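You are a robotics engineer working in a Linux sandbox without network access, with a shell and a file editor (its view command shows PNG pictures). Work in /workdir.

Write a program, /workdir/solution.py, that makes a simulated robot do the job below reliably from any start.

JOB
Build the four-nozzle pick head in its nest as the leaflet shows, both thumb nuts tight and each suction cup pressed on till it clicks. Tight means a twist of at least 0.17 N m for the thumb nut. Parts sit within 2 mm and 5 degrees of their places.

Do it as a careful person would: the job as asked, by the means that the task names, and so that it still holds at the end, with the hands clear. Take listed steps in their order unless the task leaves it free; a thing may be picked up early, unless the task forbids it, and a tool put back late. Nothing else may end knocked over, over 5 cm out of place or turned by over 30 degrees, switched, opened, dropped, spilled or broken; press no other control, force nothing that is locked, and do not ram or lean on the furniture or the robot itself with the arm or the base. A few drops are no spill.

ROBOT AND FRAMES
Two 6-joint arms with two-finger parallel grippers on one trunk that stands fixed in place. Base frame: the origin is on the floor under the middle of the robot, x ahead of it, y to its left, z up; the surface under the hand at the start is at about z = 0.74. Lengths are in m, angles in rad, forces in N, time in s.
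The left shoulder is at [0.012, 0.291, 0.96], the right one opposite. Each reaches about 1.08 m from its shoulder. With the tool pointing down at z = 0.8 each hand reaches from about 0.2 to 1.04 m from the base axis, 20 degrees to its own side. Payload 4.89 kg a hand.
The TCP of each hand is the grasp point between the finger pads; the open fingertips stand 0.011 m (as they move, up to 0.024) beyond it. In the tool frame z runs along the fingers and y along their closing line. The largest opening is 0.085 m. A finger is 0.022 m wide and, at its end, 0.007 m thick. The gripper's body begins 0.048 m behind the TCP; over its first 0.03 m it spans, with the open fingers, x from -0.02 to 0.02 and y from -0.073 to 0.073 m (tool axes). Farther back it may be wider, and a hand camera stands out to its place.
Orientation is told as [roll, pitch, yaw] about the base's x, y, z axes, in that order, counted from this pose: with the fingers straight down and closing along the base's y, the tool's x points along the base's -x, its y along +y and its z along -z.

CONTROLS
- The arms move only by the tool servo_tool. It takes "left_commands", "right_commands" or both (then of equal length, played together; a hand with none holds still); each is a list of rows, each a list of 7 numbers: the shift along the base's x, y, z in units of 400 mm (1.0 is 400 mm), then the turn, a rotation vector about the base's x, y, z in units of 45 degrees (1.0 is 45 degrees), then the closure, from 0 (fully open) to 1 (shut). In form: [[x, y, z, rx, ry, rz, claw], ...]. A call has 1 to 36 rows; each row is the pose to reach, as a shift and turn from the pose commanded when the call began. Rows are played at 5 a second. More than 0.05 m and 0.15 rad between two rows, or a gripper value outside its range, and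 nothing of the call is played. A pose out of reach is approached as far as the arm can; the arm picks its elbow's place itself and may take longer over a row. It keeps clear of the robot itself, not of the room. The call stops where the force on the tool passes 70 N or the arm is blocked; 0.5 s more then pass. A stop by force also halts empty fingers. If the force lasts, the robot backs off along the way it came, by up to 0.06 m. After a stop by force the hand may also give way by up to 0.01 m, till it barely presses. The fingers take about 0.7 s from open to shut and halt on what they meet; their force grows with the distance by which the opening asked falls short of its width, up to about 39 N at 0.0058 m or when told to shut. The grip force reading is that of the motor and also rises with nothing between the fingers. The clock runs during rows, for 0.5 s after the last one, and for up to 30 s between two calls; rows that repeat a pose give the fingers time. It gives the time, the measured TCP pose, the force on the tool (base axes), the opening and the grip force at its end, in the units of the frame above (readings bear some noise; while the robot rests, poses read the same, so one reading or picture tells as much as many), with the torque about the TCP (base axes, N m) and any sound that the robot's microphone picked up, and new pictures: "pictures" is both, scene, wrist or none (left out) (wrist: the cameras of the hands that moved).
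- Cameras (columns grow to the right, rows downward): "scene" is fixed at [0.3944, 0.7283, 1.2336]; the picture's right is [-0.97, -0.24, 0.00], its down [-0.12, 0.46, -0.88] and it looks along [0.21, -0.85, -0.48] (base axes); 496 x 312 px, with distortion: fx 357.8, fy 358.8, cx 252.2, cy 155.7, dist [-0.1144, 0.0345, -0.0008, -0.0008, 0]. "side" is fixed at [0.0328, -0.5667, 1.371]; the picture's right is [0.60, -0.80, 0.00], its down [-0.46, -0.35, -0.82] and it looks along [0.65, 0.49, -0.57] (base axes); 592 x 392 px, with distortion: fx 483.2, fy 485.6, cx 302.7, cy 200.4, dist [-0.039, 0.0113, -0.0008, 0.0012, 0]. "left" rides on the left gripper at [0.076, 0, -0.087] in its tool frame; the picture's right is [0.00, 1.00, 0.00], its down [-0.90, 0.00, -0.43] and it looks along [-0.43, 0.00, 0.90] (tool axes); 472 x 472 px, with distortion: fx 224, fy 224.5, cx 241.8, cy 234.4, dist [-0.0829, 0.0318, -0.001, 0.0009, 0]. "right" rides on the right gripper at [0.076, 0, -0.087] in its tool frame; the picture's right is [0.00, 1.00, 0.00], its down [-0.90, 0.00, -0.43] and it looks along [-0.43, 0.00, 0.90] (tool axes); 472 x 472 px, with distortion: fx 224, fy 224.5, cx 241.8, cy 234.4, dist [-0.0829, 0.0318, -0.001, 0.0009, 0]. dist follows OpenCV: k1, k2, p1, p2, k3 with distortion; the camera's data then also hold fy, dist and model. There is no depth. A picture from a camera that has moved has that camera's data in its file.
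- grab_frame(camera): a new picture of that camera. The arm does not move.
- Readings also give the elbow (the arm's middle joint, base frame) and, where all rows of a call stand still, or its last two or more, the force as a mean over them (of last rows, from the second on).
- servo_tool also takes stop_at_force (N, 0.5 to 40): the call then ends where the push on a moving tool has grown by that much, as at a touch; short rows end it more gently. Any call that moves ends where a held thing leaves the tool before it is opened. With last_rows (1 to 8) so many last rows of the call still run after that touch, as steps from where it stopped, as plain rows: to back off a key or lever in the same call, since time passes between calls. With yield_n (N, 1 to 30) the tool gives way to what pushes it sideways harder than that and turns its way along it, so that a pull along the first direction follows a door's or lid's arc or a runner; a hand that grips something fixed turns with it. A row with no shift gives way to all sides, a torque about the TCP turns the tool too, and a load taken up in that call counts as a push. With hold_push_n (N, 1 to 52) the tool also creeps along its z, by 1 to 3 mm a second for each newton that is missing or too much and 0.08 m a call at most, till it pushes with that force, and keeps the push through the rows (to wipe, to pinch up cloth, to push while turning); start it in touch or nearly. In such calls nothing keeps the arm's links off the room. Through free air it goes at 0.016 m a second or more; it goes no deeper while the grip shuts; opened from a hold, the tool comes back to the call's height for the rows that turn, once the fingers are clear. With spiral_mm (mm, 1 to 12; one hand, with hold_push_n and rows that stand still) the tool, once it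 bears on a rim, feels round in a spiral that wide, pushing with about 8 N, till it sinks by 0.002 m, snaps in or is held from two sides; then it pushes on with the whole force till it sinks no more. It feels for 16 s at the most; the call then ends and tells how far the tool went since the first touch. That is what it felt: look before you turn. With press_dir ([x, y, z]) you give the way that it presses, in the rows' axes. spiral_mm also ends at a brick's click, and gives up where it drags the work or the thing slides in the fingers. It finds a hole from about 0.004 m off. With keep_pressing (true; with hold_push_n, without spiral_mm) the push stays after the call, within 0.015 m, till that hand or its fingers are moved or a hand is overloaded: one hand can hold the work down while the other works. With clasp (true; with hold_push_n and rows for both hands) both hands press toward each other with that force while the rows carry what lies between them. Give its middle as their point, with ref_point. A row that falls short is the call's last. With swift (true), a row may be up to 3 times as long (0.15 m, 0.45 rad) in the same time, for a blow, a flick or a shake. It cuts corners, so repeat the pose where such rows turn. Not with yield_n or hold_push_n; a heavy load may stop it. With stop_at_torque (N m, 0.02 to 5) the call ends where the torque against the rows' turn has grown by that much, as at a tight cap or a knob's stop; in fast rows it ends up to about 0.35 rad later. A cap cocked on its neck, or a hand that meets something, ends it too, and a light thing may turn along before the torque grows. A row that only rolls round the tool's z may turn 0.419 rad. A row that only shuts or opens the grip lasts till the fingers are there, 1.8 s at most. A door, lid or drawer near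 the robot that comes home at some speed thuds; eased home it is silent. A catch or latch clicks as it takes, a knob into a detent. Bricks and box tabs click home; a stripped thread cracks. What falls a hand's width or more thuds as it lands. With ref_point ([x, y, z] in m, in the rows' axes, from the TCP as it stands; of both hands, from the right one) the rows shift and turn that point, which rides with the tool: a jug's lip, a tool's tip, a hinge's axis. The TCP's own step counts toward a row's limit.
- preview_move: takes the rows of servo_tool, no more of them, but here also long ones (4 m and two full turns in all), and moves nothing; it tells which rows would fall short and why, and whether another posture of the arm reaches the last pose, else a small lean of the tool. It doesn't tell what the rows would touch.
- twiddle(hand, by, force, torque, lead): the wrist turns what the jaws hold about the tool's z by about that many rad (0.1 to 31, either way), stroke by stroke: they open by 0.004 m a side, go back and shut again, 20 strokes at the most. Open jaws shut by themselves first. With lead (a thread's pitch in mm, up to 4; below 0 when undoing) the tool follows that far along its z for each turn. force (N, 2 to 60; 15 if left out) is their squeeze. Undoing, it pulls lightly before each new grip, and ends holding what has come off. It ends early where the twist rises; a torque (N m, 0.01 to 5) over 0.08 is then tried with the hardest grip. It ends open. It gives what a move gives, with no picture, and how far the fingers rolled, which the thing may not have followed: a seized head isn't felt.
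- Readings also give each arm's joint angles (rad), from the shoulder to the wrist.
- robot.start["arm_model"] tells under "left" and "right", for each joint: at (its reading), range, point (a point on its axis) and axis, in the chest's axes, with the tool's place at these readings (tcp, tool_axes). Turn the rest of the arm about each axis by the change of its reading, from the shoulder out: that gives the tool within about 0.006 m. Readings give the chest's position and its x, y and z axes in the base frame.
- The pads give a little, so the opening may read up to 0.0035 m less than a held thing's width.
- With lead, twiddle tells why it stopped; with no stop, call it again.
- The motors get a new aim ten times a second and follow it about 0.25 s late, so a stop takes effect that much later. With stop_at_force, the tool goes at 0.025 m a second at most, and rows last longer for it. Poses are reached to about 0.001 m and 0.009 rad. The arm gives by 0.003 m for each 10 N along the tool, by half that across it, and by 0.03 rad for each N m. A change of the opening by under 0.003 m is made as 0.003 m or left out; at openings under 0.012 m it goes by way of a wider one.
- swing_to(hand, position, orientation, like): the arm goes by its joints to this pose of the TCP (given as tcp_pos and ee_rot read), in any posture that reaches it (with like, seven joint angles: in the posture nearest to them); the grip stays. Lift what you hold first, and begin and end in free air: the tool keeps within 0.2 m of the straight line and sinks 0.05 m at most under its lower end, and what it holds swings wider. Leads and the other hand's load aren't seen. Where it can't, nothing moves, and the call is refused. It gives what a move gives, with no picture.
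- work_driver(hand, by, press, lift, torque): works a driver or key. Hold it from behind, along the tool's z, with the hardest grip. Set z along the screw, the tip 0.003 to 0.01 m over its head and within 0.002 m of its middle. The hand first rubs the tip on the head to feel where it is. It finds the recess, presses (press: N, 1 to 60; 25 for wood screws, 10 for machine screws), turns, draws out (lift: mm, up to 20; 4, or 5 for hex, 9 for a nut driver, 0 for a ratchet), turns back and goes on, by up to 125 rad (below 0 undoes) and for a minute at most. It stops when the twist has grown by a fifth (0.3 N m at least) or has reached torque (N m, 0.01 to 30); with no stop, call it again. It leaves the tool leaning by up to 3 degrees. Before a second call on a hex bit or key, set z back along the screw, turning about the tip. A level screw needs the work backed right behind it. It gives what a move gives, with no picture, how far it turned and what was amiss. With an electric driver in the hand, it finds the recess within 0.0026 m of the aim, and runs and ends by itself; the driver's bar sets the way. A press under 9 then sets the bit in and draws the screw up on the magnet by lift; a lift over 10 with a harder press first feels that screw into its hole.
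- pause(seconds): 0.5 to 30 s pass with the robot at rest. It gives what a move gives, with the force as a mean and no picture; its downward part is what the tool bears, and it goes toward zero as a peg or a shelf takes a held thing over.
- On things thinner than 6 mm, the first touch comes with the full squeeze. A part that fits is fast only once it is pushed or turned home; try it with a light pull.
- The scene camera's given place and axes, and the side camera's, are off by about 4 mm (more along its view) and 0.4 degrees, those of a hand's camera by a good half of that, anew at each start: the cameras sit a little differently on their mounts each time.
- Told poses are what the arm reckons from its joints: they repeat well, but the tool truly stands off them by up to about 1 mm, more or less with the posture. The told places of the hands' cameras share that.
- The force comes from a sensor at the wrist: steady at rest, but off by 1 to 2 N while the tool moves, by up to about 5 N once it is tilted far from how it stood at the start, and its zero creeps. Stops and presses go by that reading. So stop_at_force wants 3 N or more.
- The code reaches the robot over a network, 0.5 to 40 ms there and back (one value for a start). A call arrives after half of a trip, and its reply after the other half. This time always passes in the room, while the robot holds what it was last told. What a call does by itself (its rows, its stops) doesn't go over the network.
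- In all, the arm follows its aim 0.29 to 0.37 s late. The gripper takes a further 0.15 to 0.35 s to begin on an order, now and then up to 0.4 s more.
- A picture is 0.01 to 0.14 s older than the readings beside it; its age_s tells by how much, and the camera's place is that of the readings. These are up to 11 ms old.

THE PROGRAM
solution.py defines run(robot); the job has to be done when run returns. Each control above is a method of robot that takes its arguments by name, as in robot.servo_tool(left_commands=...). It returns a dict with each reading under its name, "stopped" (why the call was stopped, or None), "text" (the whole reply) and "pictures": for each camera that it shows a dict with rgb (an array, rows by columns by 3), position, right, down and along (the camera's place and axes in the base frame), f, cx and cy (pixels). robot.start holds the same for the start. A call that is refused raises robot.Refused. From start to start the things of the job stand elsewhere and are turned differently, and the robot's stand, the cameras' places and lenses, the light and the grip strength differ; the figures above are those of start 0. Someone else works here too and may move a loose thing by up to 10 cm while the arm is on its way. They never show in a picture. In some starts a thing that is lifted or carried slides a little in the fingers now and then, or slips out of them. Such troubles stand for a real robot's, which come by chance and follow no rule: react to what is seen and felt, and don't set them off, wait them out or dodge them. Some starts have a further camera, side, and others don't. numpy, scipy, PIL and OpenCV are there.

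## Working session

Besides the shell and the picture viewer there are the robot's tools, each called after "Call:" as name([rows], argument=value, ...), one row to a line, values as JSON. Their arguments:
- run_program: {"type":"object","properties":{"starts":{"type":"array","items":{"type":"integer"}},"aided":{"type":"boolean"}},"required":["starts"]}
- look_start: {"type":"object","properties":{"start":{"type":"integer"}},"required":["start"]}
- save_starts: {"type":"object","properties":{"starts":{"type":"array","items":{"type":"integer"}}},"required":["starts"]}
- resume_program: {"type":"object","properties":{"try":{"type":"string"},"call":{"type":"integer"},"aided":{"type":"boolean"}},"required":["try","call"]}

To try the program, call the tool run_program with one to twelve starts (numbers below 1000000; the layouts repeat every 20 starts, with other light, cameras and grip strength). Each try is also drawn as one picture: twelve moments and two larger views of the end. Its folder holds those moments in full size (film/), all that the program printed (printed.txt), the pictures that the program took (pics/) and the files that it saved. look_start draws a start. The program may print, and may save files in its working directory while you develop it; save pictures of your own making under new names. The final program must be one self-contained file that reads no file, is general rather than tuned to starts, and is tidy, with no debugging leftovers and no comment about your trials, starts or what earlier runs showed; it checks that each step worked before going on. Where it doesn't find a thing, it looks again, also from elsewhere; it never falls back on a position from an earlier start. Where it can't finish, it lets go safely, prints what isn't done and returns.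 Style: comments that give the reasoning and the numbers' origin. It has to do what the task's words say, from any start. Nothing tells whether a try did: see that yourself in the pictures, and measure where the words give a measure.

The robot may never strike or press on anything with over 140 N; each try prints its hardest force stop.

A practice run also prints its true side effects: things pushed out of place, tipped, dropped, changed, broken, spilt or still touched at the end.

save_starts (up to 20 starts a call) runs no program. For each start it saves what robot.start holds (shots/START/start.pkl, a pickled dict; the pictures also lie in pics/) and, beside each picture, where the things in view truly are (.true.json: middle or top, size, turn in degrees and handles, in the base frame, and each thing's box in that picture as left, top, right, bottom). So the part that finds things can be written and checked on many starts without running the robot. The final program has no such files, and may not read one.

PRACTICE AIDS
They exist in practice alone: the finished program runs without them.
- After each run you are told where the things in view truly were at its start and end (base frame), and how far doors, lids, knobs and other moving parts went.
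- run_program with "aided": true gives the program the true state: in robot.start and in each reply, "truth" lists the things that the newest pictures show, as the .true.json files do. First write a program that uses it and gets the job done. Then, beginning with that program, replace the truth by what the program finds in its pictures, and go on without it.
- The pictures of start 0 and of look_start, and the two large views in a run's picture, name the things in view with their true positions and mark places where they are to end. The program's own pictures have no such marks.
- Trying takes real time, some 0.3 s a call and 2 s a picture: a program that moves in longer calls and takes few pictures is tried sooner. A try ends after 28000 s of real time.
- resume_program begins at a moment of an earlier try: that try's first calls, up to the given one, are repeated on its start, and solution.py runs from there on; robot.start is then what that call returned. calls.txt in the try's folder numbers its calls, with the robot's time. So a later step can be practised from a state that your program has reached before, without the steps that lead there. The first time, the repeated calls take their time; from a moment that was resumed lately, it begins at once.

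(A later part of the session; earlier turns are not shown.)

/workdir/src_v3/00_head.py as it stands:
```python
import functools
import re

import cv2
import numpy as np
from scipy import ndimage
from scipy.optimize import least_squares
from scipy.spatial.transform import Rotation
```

```bash
cd /workdir && ls && wc -l src/* main_dev.py && cat build.sh && cat src/00_head.py src/10_arm.py src/20_view.py
```

```text
__pycache__
build.sh
cases
devlib.py
dump.py
ed.py
exp1.py
exp2.py
exp3.py
exp4.py
exp5.py
exp6.py
exp7.py
exp8.py
expc.py
main_dev.py
meas.py
mont.py
pc.py
pics
pv.py
runs
shots
solution.py
src
src_v1
src_v2
src_v3
start0
t1.py
t10.py
t11.py
t12.py
t13.py
t14.py
t15.py
t16.py
t17.py
t18.py
t19.py
t2.py
t20.py
t21.py
t22.py
t23.py
t24.py
t25.py
t26.py
t27.py
t28.py
t29.py
t3.py
t4.py
t5.py
t6.py
t7.py
t8.py
t9.py
tx.py
v
    10 src/00_head.py
   222 src/10_arm.py
   108 src/20_view.py
   226 src/30_things.py
   121 src/40_fit.py
   349 src/50_find.py
   122 src/60_scene.py
   201 src/65_plan.py
   183 src/70_survey.py
   326 src/80_job.py
    42 src/dev_hook.py
    29 main_dev.py
  1939 total
#!/bin/bash
# build.sh [exp file]: dev build
cd /workdir; cat src/[0-9]*.py src/dev_hook.py $1 > solution.py; python3 -m py_compile solution.py
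import functools
import itertools
import re

import cv2
import numpy as np
from scipy import ndimage
from scipy.optimize import least_squares
from scipy.spatial.transform import Rotation

# ---------------------------------------------------------------- arm and gripper

TOOL_DOWN = np.diag([-1.0, 1.0, -1.0])      # the tool's axes at zero roll, pitch and yaw
UP = np.array([0.0, 0.0, 1.0])
FULL_GAP = 0.0853

# Link lengths, from robot.start["arm_model"] turned back to zero readings.
SIDE_OFFSET, UPPER_ARM, FOREARM, WRIST_LINK, HAND_LENGTH = 0.134, 0.425, 0.392, 0.100, 0.242


class Setback(Exception):
    """A step did not work out; whoever catches this looks again and tries anew."""


def unit(v):
    return v / np.maximum(np.linalg.norm(v, axis=-1, keepdims=True), 1e-12)


def cross(a, b):
    return np.array([a[1] * b[2] - a[2] * b[1], a[2] * b[0] - a[0] * b[2], a[0] * b[1] - a[1] * b[0]])


def wrap(angle, period=2 * np.pi):
    return (angle + period / 2) % period - period / 2


def turn(rotvec):
    return cv2.Rodrigues(np.asarray(rotvec, float))[0]


def heading(angle):
    return np.array([np.cos(angle), np.sin(angle), 0.0])


def swing_onto(a, b):
    """The shortest turn, as a rotation vector, that takes direction a to direction b."""
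    normal = cross(a, b)
    return unit(normal) * np.arctan2(np.linalg.norm(normal), a @ b)


def tool_axes(yaw, tilt=0.0):
    """The tool turned by yaw and leaning about its closing line; tilt > 0 lifts the camera."""
    return turn(UP * yaw) @ turn([0.0, tilt, 0.0]) @ TOOL_DOWN


def tip_reach(gap):
    """How far the fingertips stand beyond the TCP: they swing on 57.5 mm parallel links,
    from 11 mm when open to 24 mm when shut."""
    return np.sqrt(0.0575 ** 2 - (gap / 2 - 0.0057) ** 2) - 0.0333


def hand_boxes(gap):
    """The hand's outline as boxes (x from, x to, y from, y to, z from, z to) in the tool frame:
    pads, their backing, knuckles and links, then body, flange, connector box and camera."""
    half, tip = gap / 2, tip_reach(gap)
    finger = [(-0.011, 0.011, half, half + 0.008, tip - 0.038, tip),
              (-0.008, 0.008, half + 0.008, half + 0.013, tip - 0.038, tip - 0.006),
              (-0.014, 0.014, half, half + 0.022, tip - 0.050, tip - 0.038),
              (-0.020, 0.020, half / 2, half + 0.033, tip - 0.075, tip - 0.044),
              (-0.020, 0.020, 0.0, 0.055 + half / 2, -0.095, -0.048)]
    mirrored = [(a, b, -d, -c, e, f) for a, b, c, d, e, f in finger]
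    return np.array(finger + mirrored + [(-0.038, 0.038, -0.038, 0.038, -0.200, -0.100),
                                         (-0.056, -0.030, -0.018, 0.018, -0.125, -0.082),
                                         (0.062, 0.100, -0.016, 0.016, -0.120, -0.084)])


class Link:
    """The connection to the robot; it keeps the newest readings for both arms."""

    def __init__(self, robot):
        self.robot, self.reply = robot, robot.start

    def call(self, control, **arguments):
        reply = getattr(self.robot, control)(**arguments)
        if "clock" in reply:
            self.reply = reply
        return reply

    def heard(self, *sounds):
        """Whether the microphone picked up one of these sounds in the last call."""
        return any(sound in line for line in re.findall(r"heard: (.*)", self.reply["text"]) for sound in sounds)


class Arm:
    """One arm. Its poses are in the work frame: the told pose plus `offset`, which the
    calibration finds so that both arms agree on where the bench and the nest are."""

    def __init__(self, link, side):
        start = link.robot.start
        self.link, self.side = link, side
        self.sign = 1.0 if side == "left" else -1.0
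        self.base = np.add(start["chest position"], start["arm_model"][side]["point"][0])
        self.offset = np.zeros(3)
        self.mount = np.zeros(6)            # the camera's turn and shift from its told place
        self.camera_bias = []               # told camera place less the one the told TCP implies
        self.take_over()

    def read(self, name):
        return np.array(self.link.reply[f"{self.side}_{name}"], float)

    pos = property(lambda self: self.read("tcp_pos") + self.offset)
    axes = property(lambda self: Rotation.from_euler("xyz", self.read("ee_rot")).as_matrix() @ TOOL_DOWN)
    gap = property(lambda self: float(self.read("finger_gap")))
    force = property(lambda self: self.read("contact_force"))
    aim = property(lambda self: (self.told_aim + self.offset, self.aim_axes))

    def posture(self, pos, axes):
        """Elbow-up inverse kinematics: spare reach, the last joint's angle, the elbow, the first
        wrist joint, the wrist's centre and the direction of the parallel joint axes."""
        wrist = pos - HAND_LENGTH * axes[:, 2]
        w = wrist - self.base
        swing = np.arctan2(w[1], w[0]) + np.arcsin(self.sign * SIDE_OFFSET / max(np.hypot(w[0], w[1]), 0.14))
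        out, across = heading(swing), heading(swing + np.pi / 2)
        link = unit(cross(axes[:, 2], across))
        w = w - WRIST_LINK * link
        far, high = w @ out, w[2]
        span = np.hypot(far, high)
        bend = np.arccos(np.clip((span ** 2 - UPPER_ARM ** 2 - FOREARM ** 2) / (2 * UPPER_ARM * FOREARM), -1, 1))
        lean = np.arctan2(far, high) - np.arctan2(FOREARM * np.sin(bend), UPPER_ARM + FOREARM * np.cos(bend))
        elbow = self.base + UPPER_ARM * (np.sin(lean) * out + np.cos(lean) * UP)
        roll = np.arctan2(cross(axes[:, 0], link) @ axes[:, 2], -link @ axes[:, 0])
        spare = min(UPPER_ARM + FOREARM - span, span - 0.2)
        return spare, roll, elbow, self.base + far * out + high * UP, wrist, across

    def reaches(self, pos, axes, spare=0.004):
        """The last joint ends at 3.05 rad; 2.85 leaves room for corrections."""
        left, roll = self.posture(pos, axes)[:2]
        return left > spare and abs(roll) < 2.85

    # Rows count from the commanded pose, which is not told. The joints stick and slip by about
    # 0.5 mm round it, so it is reckoned from the rows sent, and readings only mend it on average.

    def take_over(self):
        """Goes on from how hand and fingers stand, after a control that moved them by itself."""
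        self.closure = float(np.clip(1 - self.gap / FULL_GAP, 0, 1))
        self.lose_track()

    def lose_track(self, turned=True):
        self.told_aim, self.sightings = self.read("tcp_pos"), 0
        if turned:
            self.aim_axes = self.axes

    def arrived(self, pose, free):
        self.told_aim, self.aim_axes = pose[0] - self.offset, pose[1]
        if free:
            miss = self.read("tcp_pos") - self.told_aim
            twist = Rotation.from_matrix(self.axes @ self.aim_axes.T).as_rotvec()
            if np.linalg.norm(miss) > 0.0025 or np.linalg.norm(twist) > 0.02:
                self.sightings = 0
            self.sightings += 1
            share = max(1 / self.sightings, 0.15)
            self.told_aim = self.told_aim + share * miss
            self.aim_axes = turn(twist * (share if np.linalg.norm(twist) > 0.012 else 0.1)) @ self.aim_axes

    def line(self, start, end, speed=1.0, count=None):
        """Poses along an eased straight line. The wrist rolls the way that stays inside its range."""
        swing = swing_onto(start[1][:, 2], end[1][:, 2])
        spin = Rotation.from_matrix((turn(swing) @ start[1]).T @ end[1]).as_rotvec()[2]
        spin += 2 * np.pi * np.round((self.posture(*end)[1] - self.posture(*start)[1] - spin) / (2 * np.pi))
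        # The easing peaks at 1.25 times the mean step; rows may be 0.05 m and 0.15 rad apart.
        need = max(np.linalg.norm(end[0] - start[0]) / 0.038, np.hypot(np.linalg.norm(swing), spin) / 0.115)
        count = count or max(1, int(np.ceil(need / speed)))
        s = np.arange(1, count + 1) / count
        s = s - 0.25 * np.sin(2 * np.pi * s) / (2 * np.pi)
        return [(start[0] + k * (end[0] - start[0]), turn(k * swing) @ start[1] @ turn(UP * k * spin)) for k in s]

    def split(self, start, end):
        """One step as one row, or as several where it is too long for one."""
        angle = np.linalg.norm(cv2.Rodrigues(end[1] @ start[1].T)[0])
        return [end] if np.linalg.norm(end[0] - start[0]) < 0.049 and angle < 0.147 else self.line(start, end)

    def rows(self, poses):
        pos, axes = self.aim
        return {f"{self.side}_commands": [
            [*map(float, (p - pos) / 0.4),
             *map(float, Rotation.from_matrix(a @ axes.T).as_rotvec() / (np.pi / 4)), self.closure]
            for p, a in poses]}

    def play(self, poses, free=True, **options):
        """Plays poses, 20 rows a call so that none turns by half a turn. Returns why it stopped.
        `free` says that the move ends in free air."""
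        poses = [pose for a, b in zip([self.aim] + poses, poses) for pose in self.split(a, b)]
        for i in range(0, len(poses), 20):
            part = poses[i:i + 20]
            turning = not np.allclose(part[-1][1], self.aim_axes, atol=0.01)
            stopped = self.link.call("servo_tool", **self.rows(part), **options)["stopped"]
            if stopped or "hold_push_n" in options:
                self.lose_track(turning)
                return stopped
            self.arrived(part[-1], free)
        return None

    def move(self, pos=None, axes=None, speed=1.0, **options):
        end = (self.aim[0] if pos is None else np.asarray(pos, float), self.aim_axes if axes is None else axes)
        return self.play(self.line(self.aim, end, speed), **options)

    def shift(self, by, speed=1.0, **options):
        return self.move(self.aim[0] + by, None, speed, **options)

    def stay(self, rows=1, **options):
        return self.play([self.aim] * rows, free=False, **options)

    def set_gap(self, gap):
        self.closure = float(np.clip(1 - gap / FULL_GAP, 0, 1))
        self.stay()


def move_both(arms, ends):
    """Both hands at once, for the survey."""
    count = max(len(arm.line(arm.aim, end)) for arm, end in zip(arms, ends))
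    lines = [arm.line(arm.aim, end, count=count) for arm, end in zip(arms, ends)]
    for i in range(0, count, 20):
        rows = {}
        for arm, line in zip(arms, lines):
            rows.update(arm.rows(line[i:i + 20]))
        stopped = arms[0].link.call("servo_tool", **rows)["stopped"]
        for arm, line in zip(arms, lines):
            arm.lose_track() if stopped else arm.arrived(line[i:i + 20][-1], True)
        if stopped:
            return


# ---------------------------------------------------------------- pictures

BENCH = 0.740
CAMERA_PLACE = np.array([0.0756, 0.0, -0.0868])     # in the tool frame
CAMERA_AXES = np.array([[0.0, -0.9029, -0.4299], [1.0, 0.0, 0.0], [0.0, -0.4299, 0.9029]])  # right, down, along
BOX_CORNERS = np.array([[i, j, k] for i in (0, 1) for j in (2, 3) for k in (4, 5)])


def ramp(x, low, high):
    return np.clip((x - low) / (high - low), 0, 1)


def sample(image, uv, outside=0.0):
    """Bilinear values of an image at pixel places of any shape."""
    flat = np.asarray(uv, np.float32).reshape(-1, 2)
    grid = np.resize(flat, (len(flat) // 256 + 1, 256, 2))
    values = cv2.remap(image, grid, None, cv2.INTER_LINEAR, borderValue=(outside,) * 3)
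    return values.reshape(-1, *image.shape[2:])[:len(flat)].reshape(uv.shape[:-1] + image.shape[2:])


def fill_hull(image, uv, value=1):
    hull = cv2.convexHull(np.round(np.clip(uv, -5000, 5000) * 16).astype(np.int32))
    cv2.fillConvexPoly(image, hull, value, cv2.LINE_8, 4)


class View:
    """One picture of a hand camera, with its geometry and its colours relative to the bench."""

    def __init__(self, arm, picture):
        self.arm, self.gap = arm, arm.gap
        self.rgb = np.ascontiguousarray(picture["rgb"], np.uint8)
        self.focal = np.array([picture["f"], picture.get("fy", picture["f"])], float)
        self.middle = np.array([picture["cx"], picture["cy"]], float)
        self.dist = np.array(picture.get("dist", np.zeros(5)), float)
        self.told_axes = Rotation.from_matrix(np.array([picture[k] for k in ("right", "down", "along")]).T).as_matrix()
        # The told camera places carry one steady shift against the told TCP, which is taken out.
        self.told_place = np.array(picture["position"], float)
        self.tool_axes = self.told_axes @ CAMERA_AXES.T
        arm.camera_bias.append(self.told_place - self.tool_axes @ CAMERA_PLACE - arm.read("tcp_pos"))
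        self.refresh()
        self.clear = self.beside_hand()
        self.read_colours()

    def refresh(self):
        """Applies the arm's present calibration."""
        arm = self.arm
        told = self.told_place - np.mean(arm.camera_bias[:16], axis=0) + arm.offset
        self.tool_pos = told - self.tool_axes @ CAMERA_PLACE
        self.axes = self.told_axes @ turn(arm.mount[:3])
        self.place = told + self.tool_axes @ arm.mount[3:]

    def project(self, points):
        """Pixel places; points behind the lens or far outside its field land far off the picture."""
        p = (points - self.place) @ self.axes
        depth = np.maximum(p[..., 2], 1e-3)
        x, y = np.clip(p[..., 0] / depth, -3, 3), np.clip(p[..., 1] / depth, -3, 3)
        k1, k2, p1, p2, _ = self.dist
        r2 = x * x + y * y
        k = 1 + r2 * (k1 + k2 * r2)
        bent = np.stack([x * k + 2 * p1 * x * y + p2 * (r2 + 2 * x * x),
                         y * k + p1 * (r2 + 2 * y * y) + 2 * p2 * x * y], -1)
        return bent * self.focal + self.middle

    def normals(self, points, out, up):
        """Outward normals, in the picture, of edges that run square to `out` and `up`."""
        uv = self.project(points)
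        normals = unit(self.project(points + 1e-4 * np.cross(up, out)) - uv)[:, ::-1] * [1, -1]
        return normals * np.sign(np.sum((self.project(points + 1e-4 * out) - uv) * normals, 1))[:, None]

    def scale(self, point):
        """Pixels per metre at a point."""
        return self.focal[0] / max((point - self.place) @ self.axes[:, 2], 0.01)

    def sees(self, points):
        return sample(self.clear, self.project(np.asarray(points, float))) > 0.99

    def beside_hand(self):
        """1 where the picture shows the room, 0 on the hand. The margin covers the camera's mount
        being unknown at first."""
        hand = np.zeros(self.rgb.shape[:2], np.uint8)
        for box in hand_boxes(self.gap)[:10]:
            fill_hull(hand, self.project(self.tool_pos + box[BOX_CORNERS] @ self.tool_axes.T))
        margin = 2 if self.arm.mount.any() else 10
        hand = cv2.dilate(hand, cv2.getStructuringElement(cv2.MORPH_ELLIPSE, (2 * margin + 1,) * 2))
        hand[[0, 1, -2, -1]] = hand[:, [0, 1, -2, -1]] = 1
        return (1 - hand).astype(np.float32)

    def read_colours(self):
        """Log ratios to the bench's light blue, which take out exposure and colour cast:
        `light` (green), `red` (red over green) and `blue` (blue over green)."""
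        logs = np.log(cv2.GaussianBlur(self.rgb.astype(np.float32), (0, 0), 0.6) + 6)
        light, red, blue = logs[..., 1], logs[..., 0] - logs[..., 1], logs[..., 2] - logs[..., 1]
        bench = (self.clear > 0) & (blue - red > 0.17) & (blue - red < 0.65) & (blue > 0.02) & (light > np.log(60))
        if bench.sum() < 2000:
            bench = self.clear > 0
        self.logs = np.dstack([c - np.median(c[bench]) for c in (light, red, blue)])


def look(arm):
    return View(arm, arm.link.call("grab_frame", camera=arm.side)["pictures"][arm.side])


def camera_at(place, yaw, tilt=0.0):
    """The tool pose that puts the camera at a place."""
    axes = tool_axes(yaw, tilt)
    return np.asarray(place, float) - axes @ CAMERA_PLACE, axes
```

```bash
cd /workdir && cat src/30_things.py src/40_fit.py
```

```text
# ---------------------------------------------------------------- the things and their shapes
# All sizes were measured by fitting outlines to calibrated pictures. Tables are in mm.

# Weights on (light, red, blue) that are higher on a thing than on what lies round it.
BRIGHT, DARK, PALE = (1.0, 0.0, 0.0), (-1.0, 0.0, 0.0), (0.6, 1.5, -1.5)
RED, BRASS, BLUE = (0.0, 0.9, 0.0), (0.0, 0.2, -1.5), (-0.25, -0.9, 0.9)
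RUBBER = (-0.45, 1.8, -1.8)     # dark, and a little warmer than the nest's black
STEEL = (0.8, 1.5, -1.5)        # brighter than the nest and warmer than the bench

PITCHES = np.array([-39.0, -13.0, 13.0, 39.0]) / 1000       # nozzle places 1 to 4 along the block
STUDS = np.array([-76.0, 76.0]) / 1000
RACK_HOLES = np.array([[x, 25.9, 4.0] for x in (-63, -21, 21, 63)]) / 1000
RACK_DEPTH = 0.014
COLLAR = 0.027                                              # its middle, from a shaft's foot

# Round parts: tint, bore radius at the foot and at the top, convex pieces as (height, radius) rings.
ROUND = {
    "bush": (BRASS, (4.0, 4.0), [[(0.2, 7.8), (25.8, 7.8)]]),
    "sleeve": (RED, (3.3, 3.3), [[(0.2, 6.9), (33.8, 6.9)]]),
    "nut": (DARK, (3.0, 3.0), [[(0.2, 7.0), (4.0, 7.0)], [(4.2, 12.1), (14.0, 12.1)]]),
    "black cup": (RUBBER, (0.0, 0.0), [[(0.2, 6.3), (12.0, 6.3)], [(11.5, 6.0), (13.5, 7.6), (21.0, 9.9)]]),
    "blue cup": (BLUE, (0.0, 0.0), [[(0.2, 6.0), (10.0, 6.0), (11.5, 5.2)], [(10.0, 5.2), (15.5, 5.2)],
                                    [(15.0, 5.1), (20.0, 7.8), (21.0, 7.8)]]),
    "shaft": (STEEL, (0.0, 0.0), [[(0.2, 4.0), (24.0, 4.0)], [(22.0, 7.4), (32.0, 7.4)],
                                 [(30.0, 4.5), (43.0, 4.5), (57.5, 4.0), (65.8, 3.2)]]),
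}
HEIGHT = {"bush": 0.026, "sleeve": 0.034, "nut": 0.014, "black cup": 0.021, "blue cup": 0.021, "shaft": 0.066,
          "block": 0.024, "bar": 0.008}
WIDTH = {"block": 0.034, "bar": 0.026}
TINT = {"nest": DARK, "rack": PALE, "shaft rack": PALE, "block": PALE, "bar": BLUE,
        **{kind: row[0] for kind, row in ROUND.items()}}
SURE = 0.6          # pictures rate a part 0.6 to 0.95 where it is, and other shapes below 0.5
RING = np.array([heading(a) for a in np.arange(32) * np.pi / 16])


def rectangle(x0, x1, y0, y1, z, skip, tint, side=0):
    """Edge points about 7 mm apart, as rows: place, outward direction, tint, side. `side` says
    where the camera has to be for the edge to stand out: 1 inside, -1 outside, 0 anywhere."""
    corners = np.array([[x0, y0, z], [x1, y0, z], [x1, y1, z], [x0, y1, z]], float)
    rows = []
    for a, b in zip(corners, np.roll(corners, -1, 0)):
        length, along = np.linalg.norm(b - a), unit(b - a)
        for s in np.linspace(skip, length - skip, int(length / 7) + 2):
            rows.append([*(a + s * along) / 1000, *cross(along, UP), *tint, side])
    return rows


def circles(xs, y, z, radius, tint):
    return [[*np.array([x, y / 1000, z / 1000]) + out * radius / 1000, *out, *tint, 0] for x in xs for out in RING[::2]]


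# Flat things: x along, z up from the foot. The nest's origin is the middle of its pocket, and its
# yellow label lies toward -y. The leaflet's origin is the middle of its lower edge.
EDGES = {kind: np.array(rows) for kind, rows in {
    "nest": rectangle(-112, 112, -34, 30, 9.3, 8, DARK, 1) + rectangle(-86.3, 86.3, -17.5, 17.5, 16, 3, DARK, -1)
    + rectangle(-30.2, 30.2, -33.1, -25.8, 10.6, 1.5, BRASS),
    "block": rectangle(-86, 86, -17, 17, 24, 3, BRIGHT) + circles(PITCHES, 0, 24, 7.9, DARK),
    "bar": rectangle(-86, 86, -13, 13, 8, 5, BLUE, 1) + circles(PITCHES, 0, 8, 4.3, DARK) + circles(STUDS, 0, 8, 3.3, DARK),
    "rack": rectangle(-84, 84, -50, 50, 10, 8, PALE, 1),
    "shaft rack": rectangle(-84, 84, -50, 50, 18, 8, PALE, 1),
}.items()}

# Upright solids: middle x, y, half lengths, corner radius, top.
SOLIDS = {kind: np.array(rows, float) / 1000 for kind, rows in {
    "nest": [(0, -2, 108, 28, 4, 10), (0, 21.5, 94, 4, 0, 16), (0, -21.5, 94, 4, 0, 16), (90, 0, 4, 25, 0, 16),
             (-90, 0, 4, 25, 0, 16)] + [(x, y, 0, 0, 3.5, 13) for x in (-103, 103) for y in (-25, 21)],
    "block": [(0, 0, 86, 17, 0, 24), (0, 0, 93, 5, 0, 17), (-76, 0, 0, 0, 3, 74), (76, 0, 0, 0, 3, 74)],
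    "bar": [(0, 0, 83, 10, 3, 8)],
    "rack": [(0, 0, 79, 45, 5, 10)] + [(x, y, 0, 0, 2.5, 15) for x in (-63, -21, 21, 63) for y in (-26, 26)],
    "shaft rack": [(0, 0, 79, 45, 5, 18)] + [(x, -26, 0, 0, 3.8, 23) for x in (-63, -21, 21, 63)],
}.items()}


def distance_to(solids, points):
    """Distance from each point to the nearest solid, below zero inside. A solid is a row
    (x, y, yaw, half length, half width, corner radius, top) and reaches down to the bench."""
    if not len(solids):
        return np.full(points.shape[:-1], 1.0)
    if len(solids) > 1 and points.size * len(solids) > 3e5:     # one by one, to save memory
        return functools.reduce(np.minimum, (distance_to(solid[None], points) for solid in solids))
    x, y, yaw, half_length, half_width, radius, top = solids.T
    dx, dy = points[..., 0, None] - x, points[..., 1, None] - y
    a = np.abs(dx * np.cos(yaw) + dy * np.sin(yaw)) - half_length
    b = np.abs(dy * np.cos(yaw) - dx * np.sin(yaw)) - half_width
    beside = np.hypot(np.maximum(a, 0), np.maximum(b, 0)) + np.minimum(np.maximum(a, b), 0) - radius
    above = points[..., 2, None] - top
    return np.min(np.hypot(np.maximum(beside, 0), np.maximum(above, 0)) + np.minimum(np.maximum(beside, above), 0), -1)


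def solids_near(things, point, radius):
    solids = np.vstack([np.zeros((0, 7))] + [thing.solids() for thing in things])
    reach = radius + np.hypot(solids[:, 3], solids[:, 4]) + solids[:, 5]
    return solids[np.hypot(*(solids[:, :2] - point[:2]).T) < reach]


def along_axis(axis):
    return turn(swing_onto(UP, axis)) if axis[2] > -0.999 else np.diag([1.0, -1.0, -1.0])


class Thing:
    """A part or fixture: `pos` is the middle of its foot, and the z of `axes` points to its top."""

    def __init__(self, kind, pos, axes=np.eye(3), fitted=False, racked=False):
        self.kind, self.pos, self.axes = kind, np.array(pos, float), np.array(axes, float)
        self.round = kind in ROUND
        self.fitted = fitted                # built into the pick head
        self.racked = racked                # a shaft in a hole of its rack
        self.score = 0.0                    # how well the pictures bore it out
        self.views = []                     # close views of it where it now is

    yaw = property(lambda self: np.arctan2(self.axes[1, 0], self.axes[0, 0]))
    axis = property(lambda self: self.axes[:, 2])
    course = property(lambda self: np.arctan2(self.axis[1], self.axis[0]))      # where its top points, if it lies
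    middle = property(lambda self: self.pos + self.axis * HEIGHT.get(self.kind, 0.02) / 2)
    upright = property(lambda self: self.axis[2] > 0.96)
    lying = property(lambda self: abs(self.axis[2]) < 0.96)
    on_side = property(lambda self: not self.round and abs(self.axes[2, 1]) > abs(self.axes[2, 2]))
    level = property(lambda self: abs(self.axis[2]) < 1e-4)

    @property
    def ready(self):
        """Whether its stance is known well enough to fit it from there. A fallen shaft can't be stood
        on the bench first, so lying level has to do."""
        return self.axis[2] > 0.999 or (self.kind == "shaft" and self.level)

    @property
    def in_doubt(self):
        """Whether a small part needs a closer look before it is taken."""
        return self.round and not (self.views or self.racked) and (self.score < SURE or not self.upright)

    def copy(self, shift=0.0):
        twin = Thing(self.kind, self.pos + shift, self.axes, self.fitted, self.racked)
        twin.score = self.score
        return twin

    def flipped(self):
        """The part the other way round; a shaft keeps its collar's place."""
        return Thing(self.kind, self.world(UP * (2 * COLLAR if self.kind == "shaft" else HEIGHT[self.kind])),
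                     self.axes * [1, -1, -1])

    def over(self, place):
        """The part with its middle over a place and its lowest point as high as that."""
        return self.copy(place - np.append(self.middle[:2], self.foothold()[2]))

    def world(self, local):
        return self.pos + np.asarray(local) @ self.axes.T

    def local(self, points):
        return (points - self.pos) @ self.axes

    def hulls(self, slimmer=0.0):
        """Points that span a part's convex pieces; the block's studs come after its body."""
        if self.round:
            return [self.world(np.vstack([h / 1000 * UP + (r / 1000 - slimmer) * RING for h, r in piece]))
                    for piece in ROUND[self.kind][2]]
        half = WIDTH[self.kind] / 2
        body = [[x, y, z] for x in np.linspace(-0.086, 0.086, 27) for y in (-half, 0, half) for z in (0, HEIGHT[self.kind])]
        studs = [np.vstack([[x, 0, h] + 0.0024 * RING[::4] for h in (0.022, 0.074)]) for x in STUDS if self.kind == "block"]
        return [self.world(piece) for piece in [body] + studs]

    def corners(self):
        """Points on a part's surface, to keep it clear of others."""
        return np.vstack(self.hulls())[::4 if self.round else 1]

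    def foothold(self):
        """The middle of where a part touches the ground."""
        corners = np.vstack(self.hulls())
        return corners[corners[:, 2] < corners[:, 2].min() + 0.0004].mean(0) - UP * 0.0002 * self.round

    def solids(self):
        if self.round and not self.lying:
            return np.array([[*hull.mean(0)[:2], 0, 0, 0, np.hypot(*self.local(hull).T[:2]).max(), hull[:, 2].max()]
                             for hull in self.hulls()])
        if not self.round and self.axis[2] > 0.9999:
            return np.array([[*self.world([x, y, 0])[:2], self.yaw, a, b, r, self.pos[2] + top]
                             for x, y, a, b, r, top in SOLIDS[self.kind]])
        yaw = self.course if self.round else self.yaw
        bounds = [(hull.min(0), hull.max(0)) for hull in (hull @ turn(UP * yaw) for hull in self.hulls())]
        return np.array([[*(turn(UP * yaw) @ (low + high))[:2] / 2, yaw, *(high - low)[:2] / 2, 0, high[2]]
                         for low, high in bounds])

    def silhouette(self, view, slimmer):
        """Points on the rim of a part as a view shows it, and their outward normals in the picture."""
        pieces = []
        for corners in self.hulls(slimmer):
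            uv = view.project(corners)
            order = cv2.convexHull(uv.astype(np.float32), returnPoints=False)[:, 0]
            order = np.append(order, order[0])
            steps = np.diff(uv[order], axis=0)
            normals = unit(steps[:, ::-1] * [1, -1])
            run = np.append(0, np.cumsum(np.hypot(*steps.T)))
            at = np.interp(np.linspace(0, run[-1], 40, endpoint=False), run, np.arange(len(run)))
            i, rest = at.astype(int), at[:, None] % 1
            pieces.append((corners[order[i]] * (1 - rest) + corners[order[i + 1]] * rest, normals[i],
                           uv[order[:-1]], normals))
        points, normals = [], []
        for piece in pieces:
            uv, keep = view.project(piece[0]), np.ones(40, bool)
            for other in pieces:
                if other is not piece:
                    keep &= np.max(np.sum((uv[:, None] - other[2]) * other[3], -1), 1) > -0.1
            points.append(piece[0][keep])
            normals.append(piece[1][keep])
        return np.vstack(points), np.vstack(normals)

    def outline(self, view):
        """The edges that a view should show: points, their outward normals in the picture, tints."""
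        facing, tint = unit(view.place - self.middle) @ self.axis, TINT[self.kind]
        if self.round:
            bore = ROUND[self.kind][1][int(facing > 0)]
            depth = HEIGHT[self.kind] * 1000 - 0.5 if facing > 0 else 0.5
            rows = np.array(circles([0.0], 0, depth, bore, DARK))[:None if bore and abs(facing) > 0.55 else 0]
        elif self.upright:
            rows = EDGES[self.kind]
        else:
            rows = EDGES[self.kind][(EDGES[self.kind][:, 6:9] == DARK).all(1) & (facing > 0.55)]
        points, out = self.world(rows[:, :3]), rows[:, 3:6] @ self.axes.T
        keep = rows[:, 9] * np.sum((view.place - points) * out, 1) <= 0
        edges = [(points[keep], view.normals(points[keep], out[keep], self.axis), rows[keep, 6:9])]
        if self.round or not self.upright:
            # At its rim steel mirrors what is behind it, so it looks slimmer than it is.
            points, normals = self.silhouette(view, 0.0009 * (tint == STEEL and not self.racked))
            edges.append((points, normals, np.tile(tint, (len(points), 1))))
        return tuple(np.vstack(column) for column in zip(*edges))


# ---------------------------------------------------------------- fitting outlines to pictures

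def visible_outline(thing, view, others):
    """The outline less what the hand, the picture's border or the solids `others` hide."""
    points, normals, tints = thing.outline(view)
    keep = view.sees(points)
    if len(others) and keep.any():
        ways = unit(view.place - points)
        length = np.clip((others[:, 6].max() - points[:, 2].min()) / max(ways[:, 2].min(), 0.1), 0.003, 0.12)
        rays = points[:, None] + ways[:, None] * np.arange(0.002, length, 0.004)[:, None]
        keep &= distance_to(others, rays).min(1) > -0.0005
    if thing.racked:
        tints = tints * 0.0                 # it mirrors the rack and glints, so a step of either sign counts
    elif thing.kind == "shaft":
        tints = steel_against(sample(view.logs, view.project(points) + normals * 0.004 * view.scale(thing.middle)))
    return points[keep], normals[keep], tints[keep]


def steel_against(logs):
    """The tint of steel before a ground of these colours: only the racks and the block outshine it."""
    pale = (logs[..., 0] > 0.0) & (logs[..., 1] - logs[..., 2] > 0.15)
    return np.where(pale[..., None], DARK, STEEL)


def contrast(step, tints):
    """How much a step in the colour logs looks like going from the thing to its surroundings."""
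    return np.where(tints.any(-1), np.sum(step * tints, -1), np.linalg.norm(step * [0.7, 1.5, 1.5], axis=-1))


def find_edges(view, points, normals, tints, reach):
    """Looks `reach` pixels either way along each normal for the sharpest step in colour that has
    the right sign. Returns how far out it lies and whether there is one."""
    steps = np.arange(-np.ceil(2 * reach) - 2.5, np.ceil(2 * reach) + 3) / 2
    lines = view.project(points)[:, None] + steps[:, None] * normals[:, None]
    lines = lines + np.array([-0.8, 0, 0.8])[:, None, None, None] * (normals[:, ::-1] * [1, -1])[:, None]
    rgb, logs = sample(view.rgb, lines).mean(0), sample(view.logs, lines).mean(0)
    slope = np.linalg.norm(rgb[:, 3:] - rgb[:, :-3], axis=2)
    fall = contrast(logs[:, :-3] - logs[:, 3:], tints[:, None])
    places = (steps[3:] + steps[:-3]) / 2
    peak = (slope[:, 1:-1] >= slope[:, :-2]) & (slope[:, 1:-1] >= slope[:, 2:]) & (fall[:, 1:-1] > 0.05)
    merit = peak * np.sqrt(np.abs(slope * fall))[:, 1:-1] / (1 + (places[1:-1] / (reach + 1)) ** 2)
    k, i = np.arange(len(points)), merit.argmax(1) + 1
    a, b, c = slope[k, i - 1], slope[k, i], slope[k, i + 1]
    return places[i] + 0.25 * (a - c) / np.minimum(a - 2 * b + c, -1e-6), merit.max(1) > 0


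def measure(thing, view, others, reach):
    """For the edges found: points, pixels per metre of their shift along x, y and z, and misses in
    pixels."""
    points, normals, tints = visible_outline(thing, view, others)
    if not len(points):
        return points, points, np.zeros(0)
    miss, found = find_edges(view, points, normals, tints, reach)
    moved = view.project(points[:, None] + np.vstack([np.zeros(3), np.eye(3)]) * 1e-4)
    gain = np.sum((moved[:, 1:] - moved[:, :1]) * normals[:, None], 2) / 1e-4
    return points[found], gain[found], miss[found]


def solve(rows, misses, spread, start, scale):
    """Least squares with Cauchy weights; `spread` and `start` are each unknown's prior width and
    its present distance from the prior's middle."""
    step = np.zeros(len(spread))
    for _ in range(6):
        weighted = rows / (1 + ((misses - rows @ step) / scale) ** 2)[:, None]
        step = np.linalg.solve(weighted.T @ rows + np.diag(spread ** -2.0), weighted.T @ misses - start / spread ** 2)
    return step


def nudge(thing, step):
    """Shifts a thing by step[:3] and turns it about its middle by step[3:]."""
    middle, rotation = thing.middle, turn(step[3:])
    thing.pos = middle + step[:3] + rotation @ (thing.pos - middle)
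    thing.axes = rotation @ thing.axes


FLAT = np.eye(6)[[0, 1, 5]] * [[0.01], [0.01], [0.2]]       # the ways a thing may move, and how far
SLIDE = FLAT[:2]
RISE = np.eye(6)[[2]] * 0.005
FREE = np.eye(6) * [0.01, 0.01, 0.01, 0.2, 0.2, 0.2]


def refine(thing, views, others, ways, reaches=(3, 2, 1.5)):
    """Moves a thing along `ways` till its outline lies on the edges in the pictures."""
    for reach in reaches if views else ():
        found = [measure(thing, view, others, reach) for view in views]
        points, gain, miss = (np.concatenate([f[i] for f in found]) for i in range(3))
        if len(miss) < 8:
            break
        rows = np.hstack([gain, np.cross(points - thing.middle, gain)]) @ ways.T
        nudge(thing, solve(rows, miss, np.ones(len(ways)), 0, 0.3 + reach / 5) @ ways)
    return thing


def calibrate(arms, things, views):
    """Fits the flat things, both camera mounts and both arms' offsets together. The priors are the
    errors that the robot's description gives: 0.25 degrees and 2.5 mm a mount, 1 mm an arm."""
    spread = np.concatenate([np.repeat([0.004, 0.0025, 0.0005], 3)] * 2 + [np.ones(3 * len(things))])
    for reach in (6, 4, 3, 2, 1.5, 1.5):
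        rows, misses = [], []
        for k, thing in enumerate(things):
            others = solids_near([t for t in things if t is not thing], thing.pos, 0.15)
            for view in views:
                if np.linalg.norm(view.place - thing.pos) < 0.42:
                    points, gain, miss = measure(thing, view, others, reach)
                    row, a = np.zeros((len(miss), len(spread))), 9 * arms.index(view.arm)
                    row[:, a:a + 9] = -np.hstack([np.cross(points - view.place, gain) @ view.axes,
                                                  gain @ view.tool_axes, gain])
                    row[:, 18 + 3 * k:21 + 3 * k] = np.hstack([gain, np.cross(points - thing.middle, gain)]) @ FLAT.T
                    rows.append(row)
                    misses.append(miss)
        start = np.concatenate([np.append(arm.mount, arm.offset) for arm in arms] + [np.zeros(3 * len(things))])
        # The edges of one picture share its pose error, so the priors count threefold against them.
        step = solve(np.vstack(rows), np.concatenate(misses), spread / 3, start, 0.3 + reach / 5)
        for i, arm in enumerate(arms):
            arm.mount, arm.offset = arm.mount + step[9 * i:9 * i + 6], arm.offset + step[9 * i + 6:9 * i + 9]
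        for k, thing in enumerate(things):
            nudge(thing, step[18 + 3 * k:21 + 3 * k] @ FLAT)
        for view in views:
            view.refresh()
```

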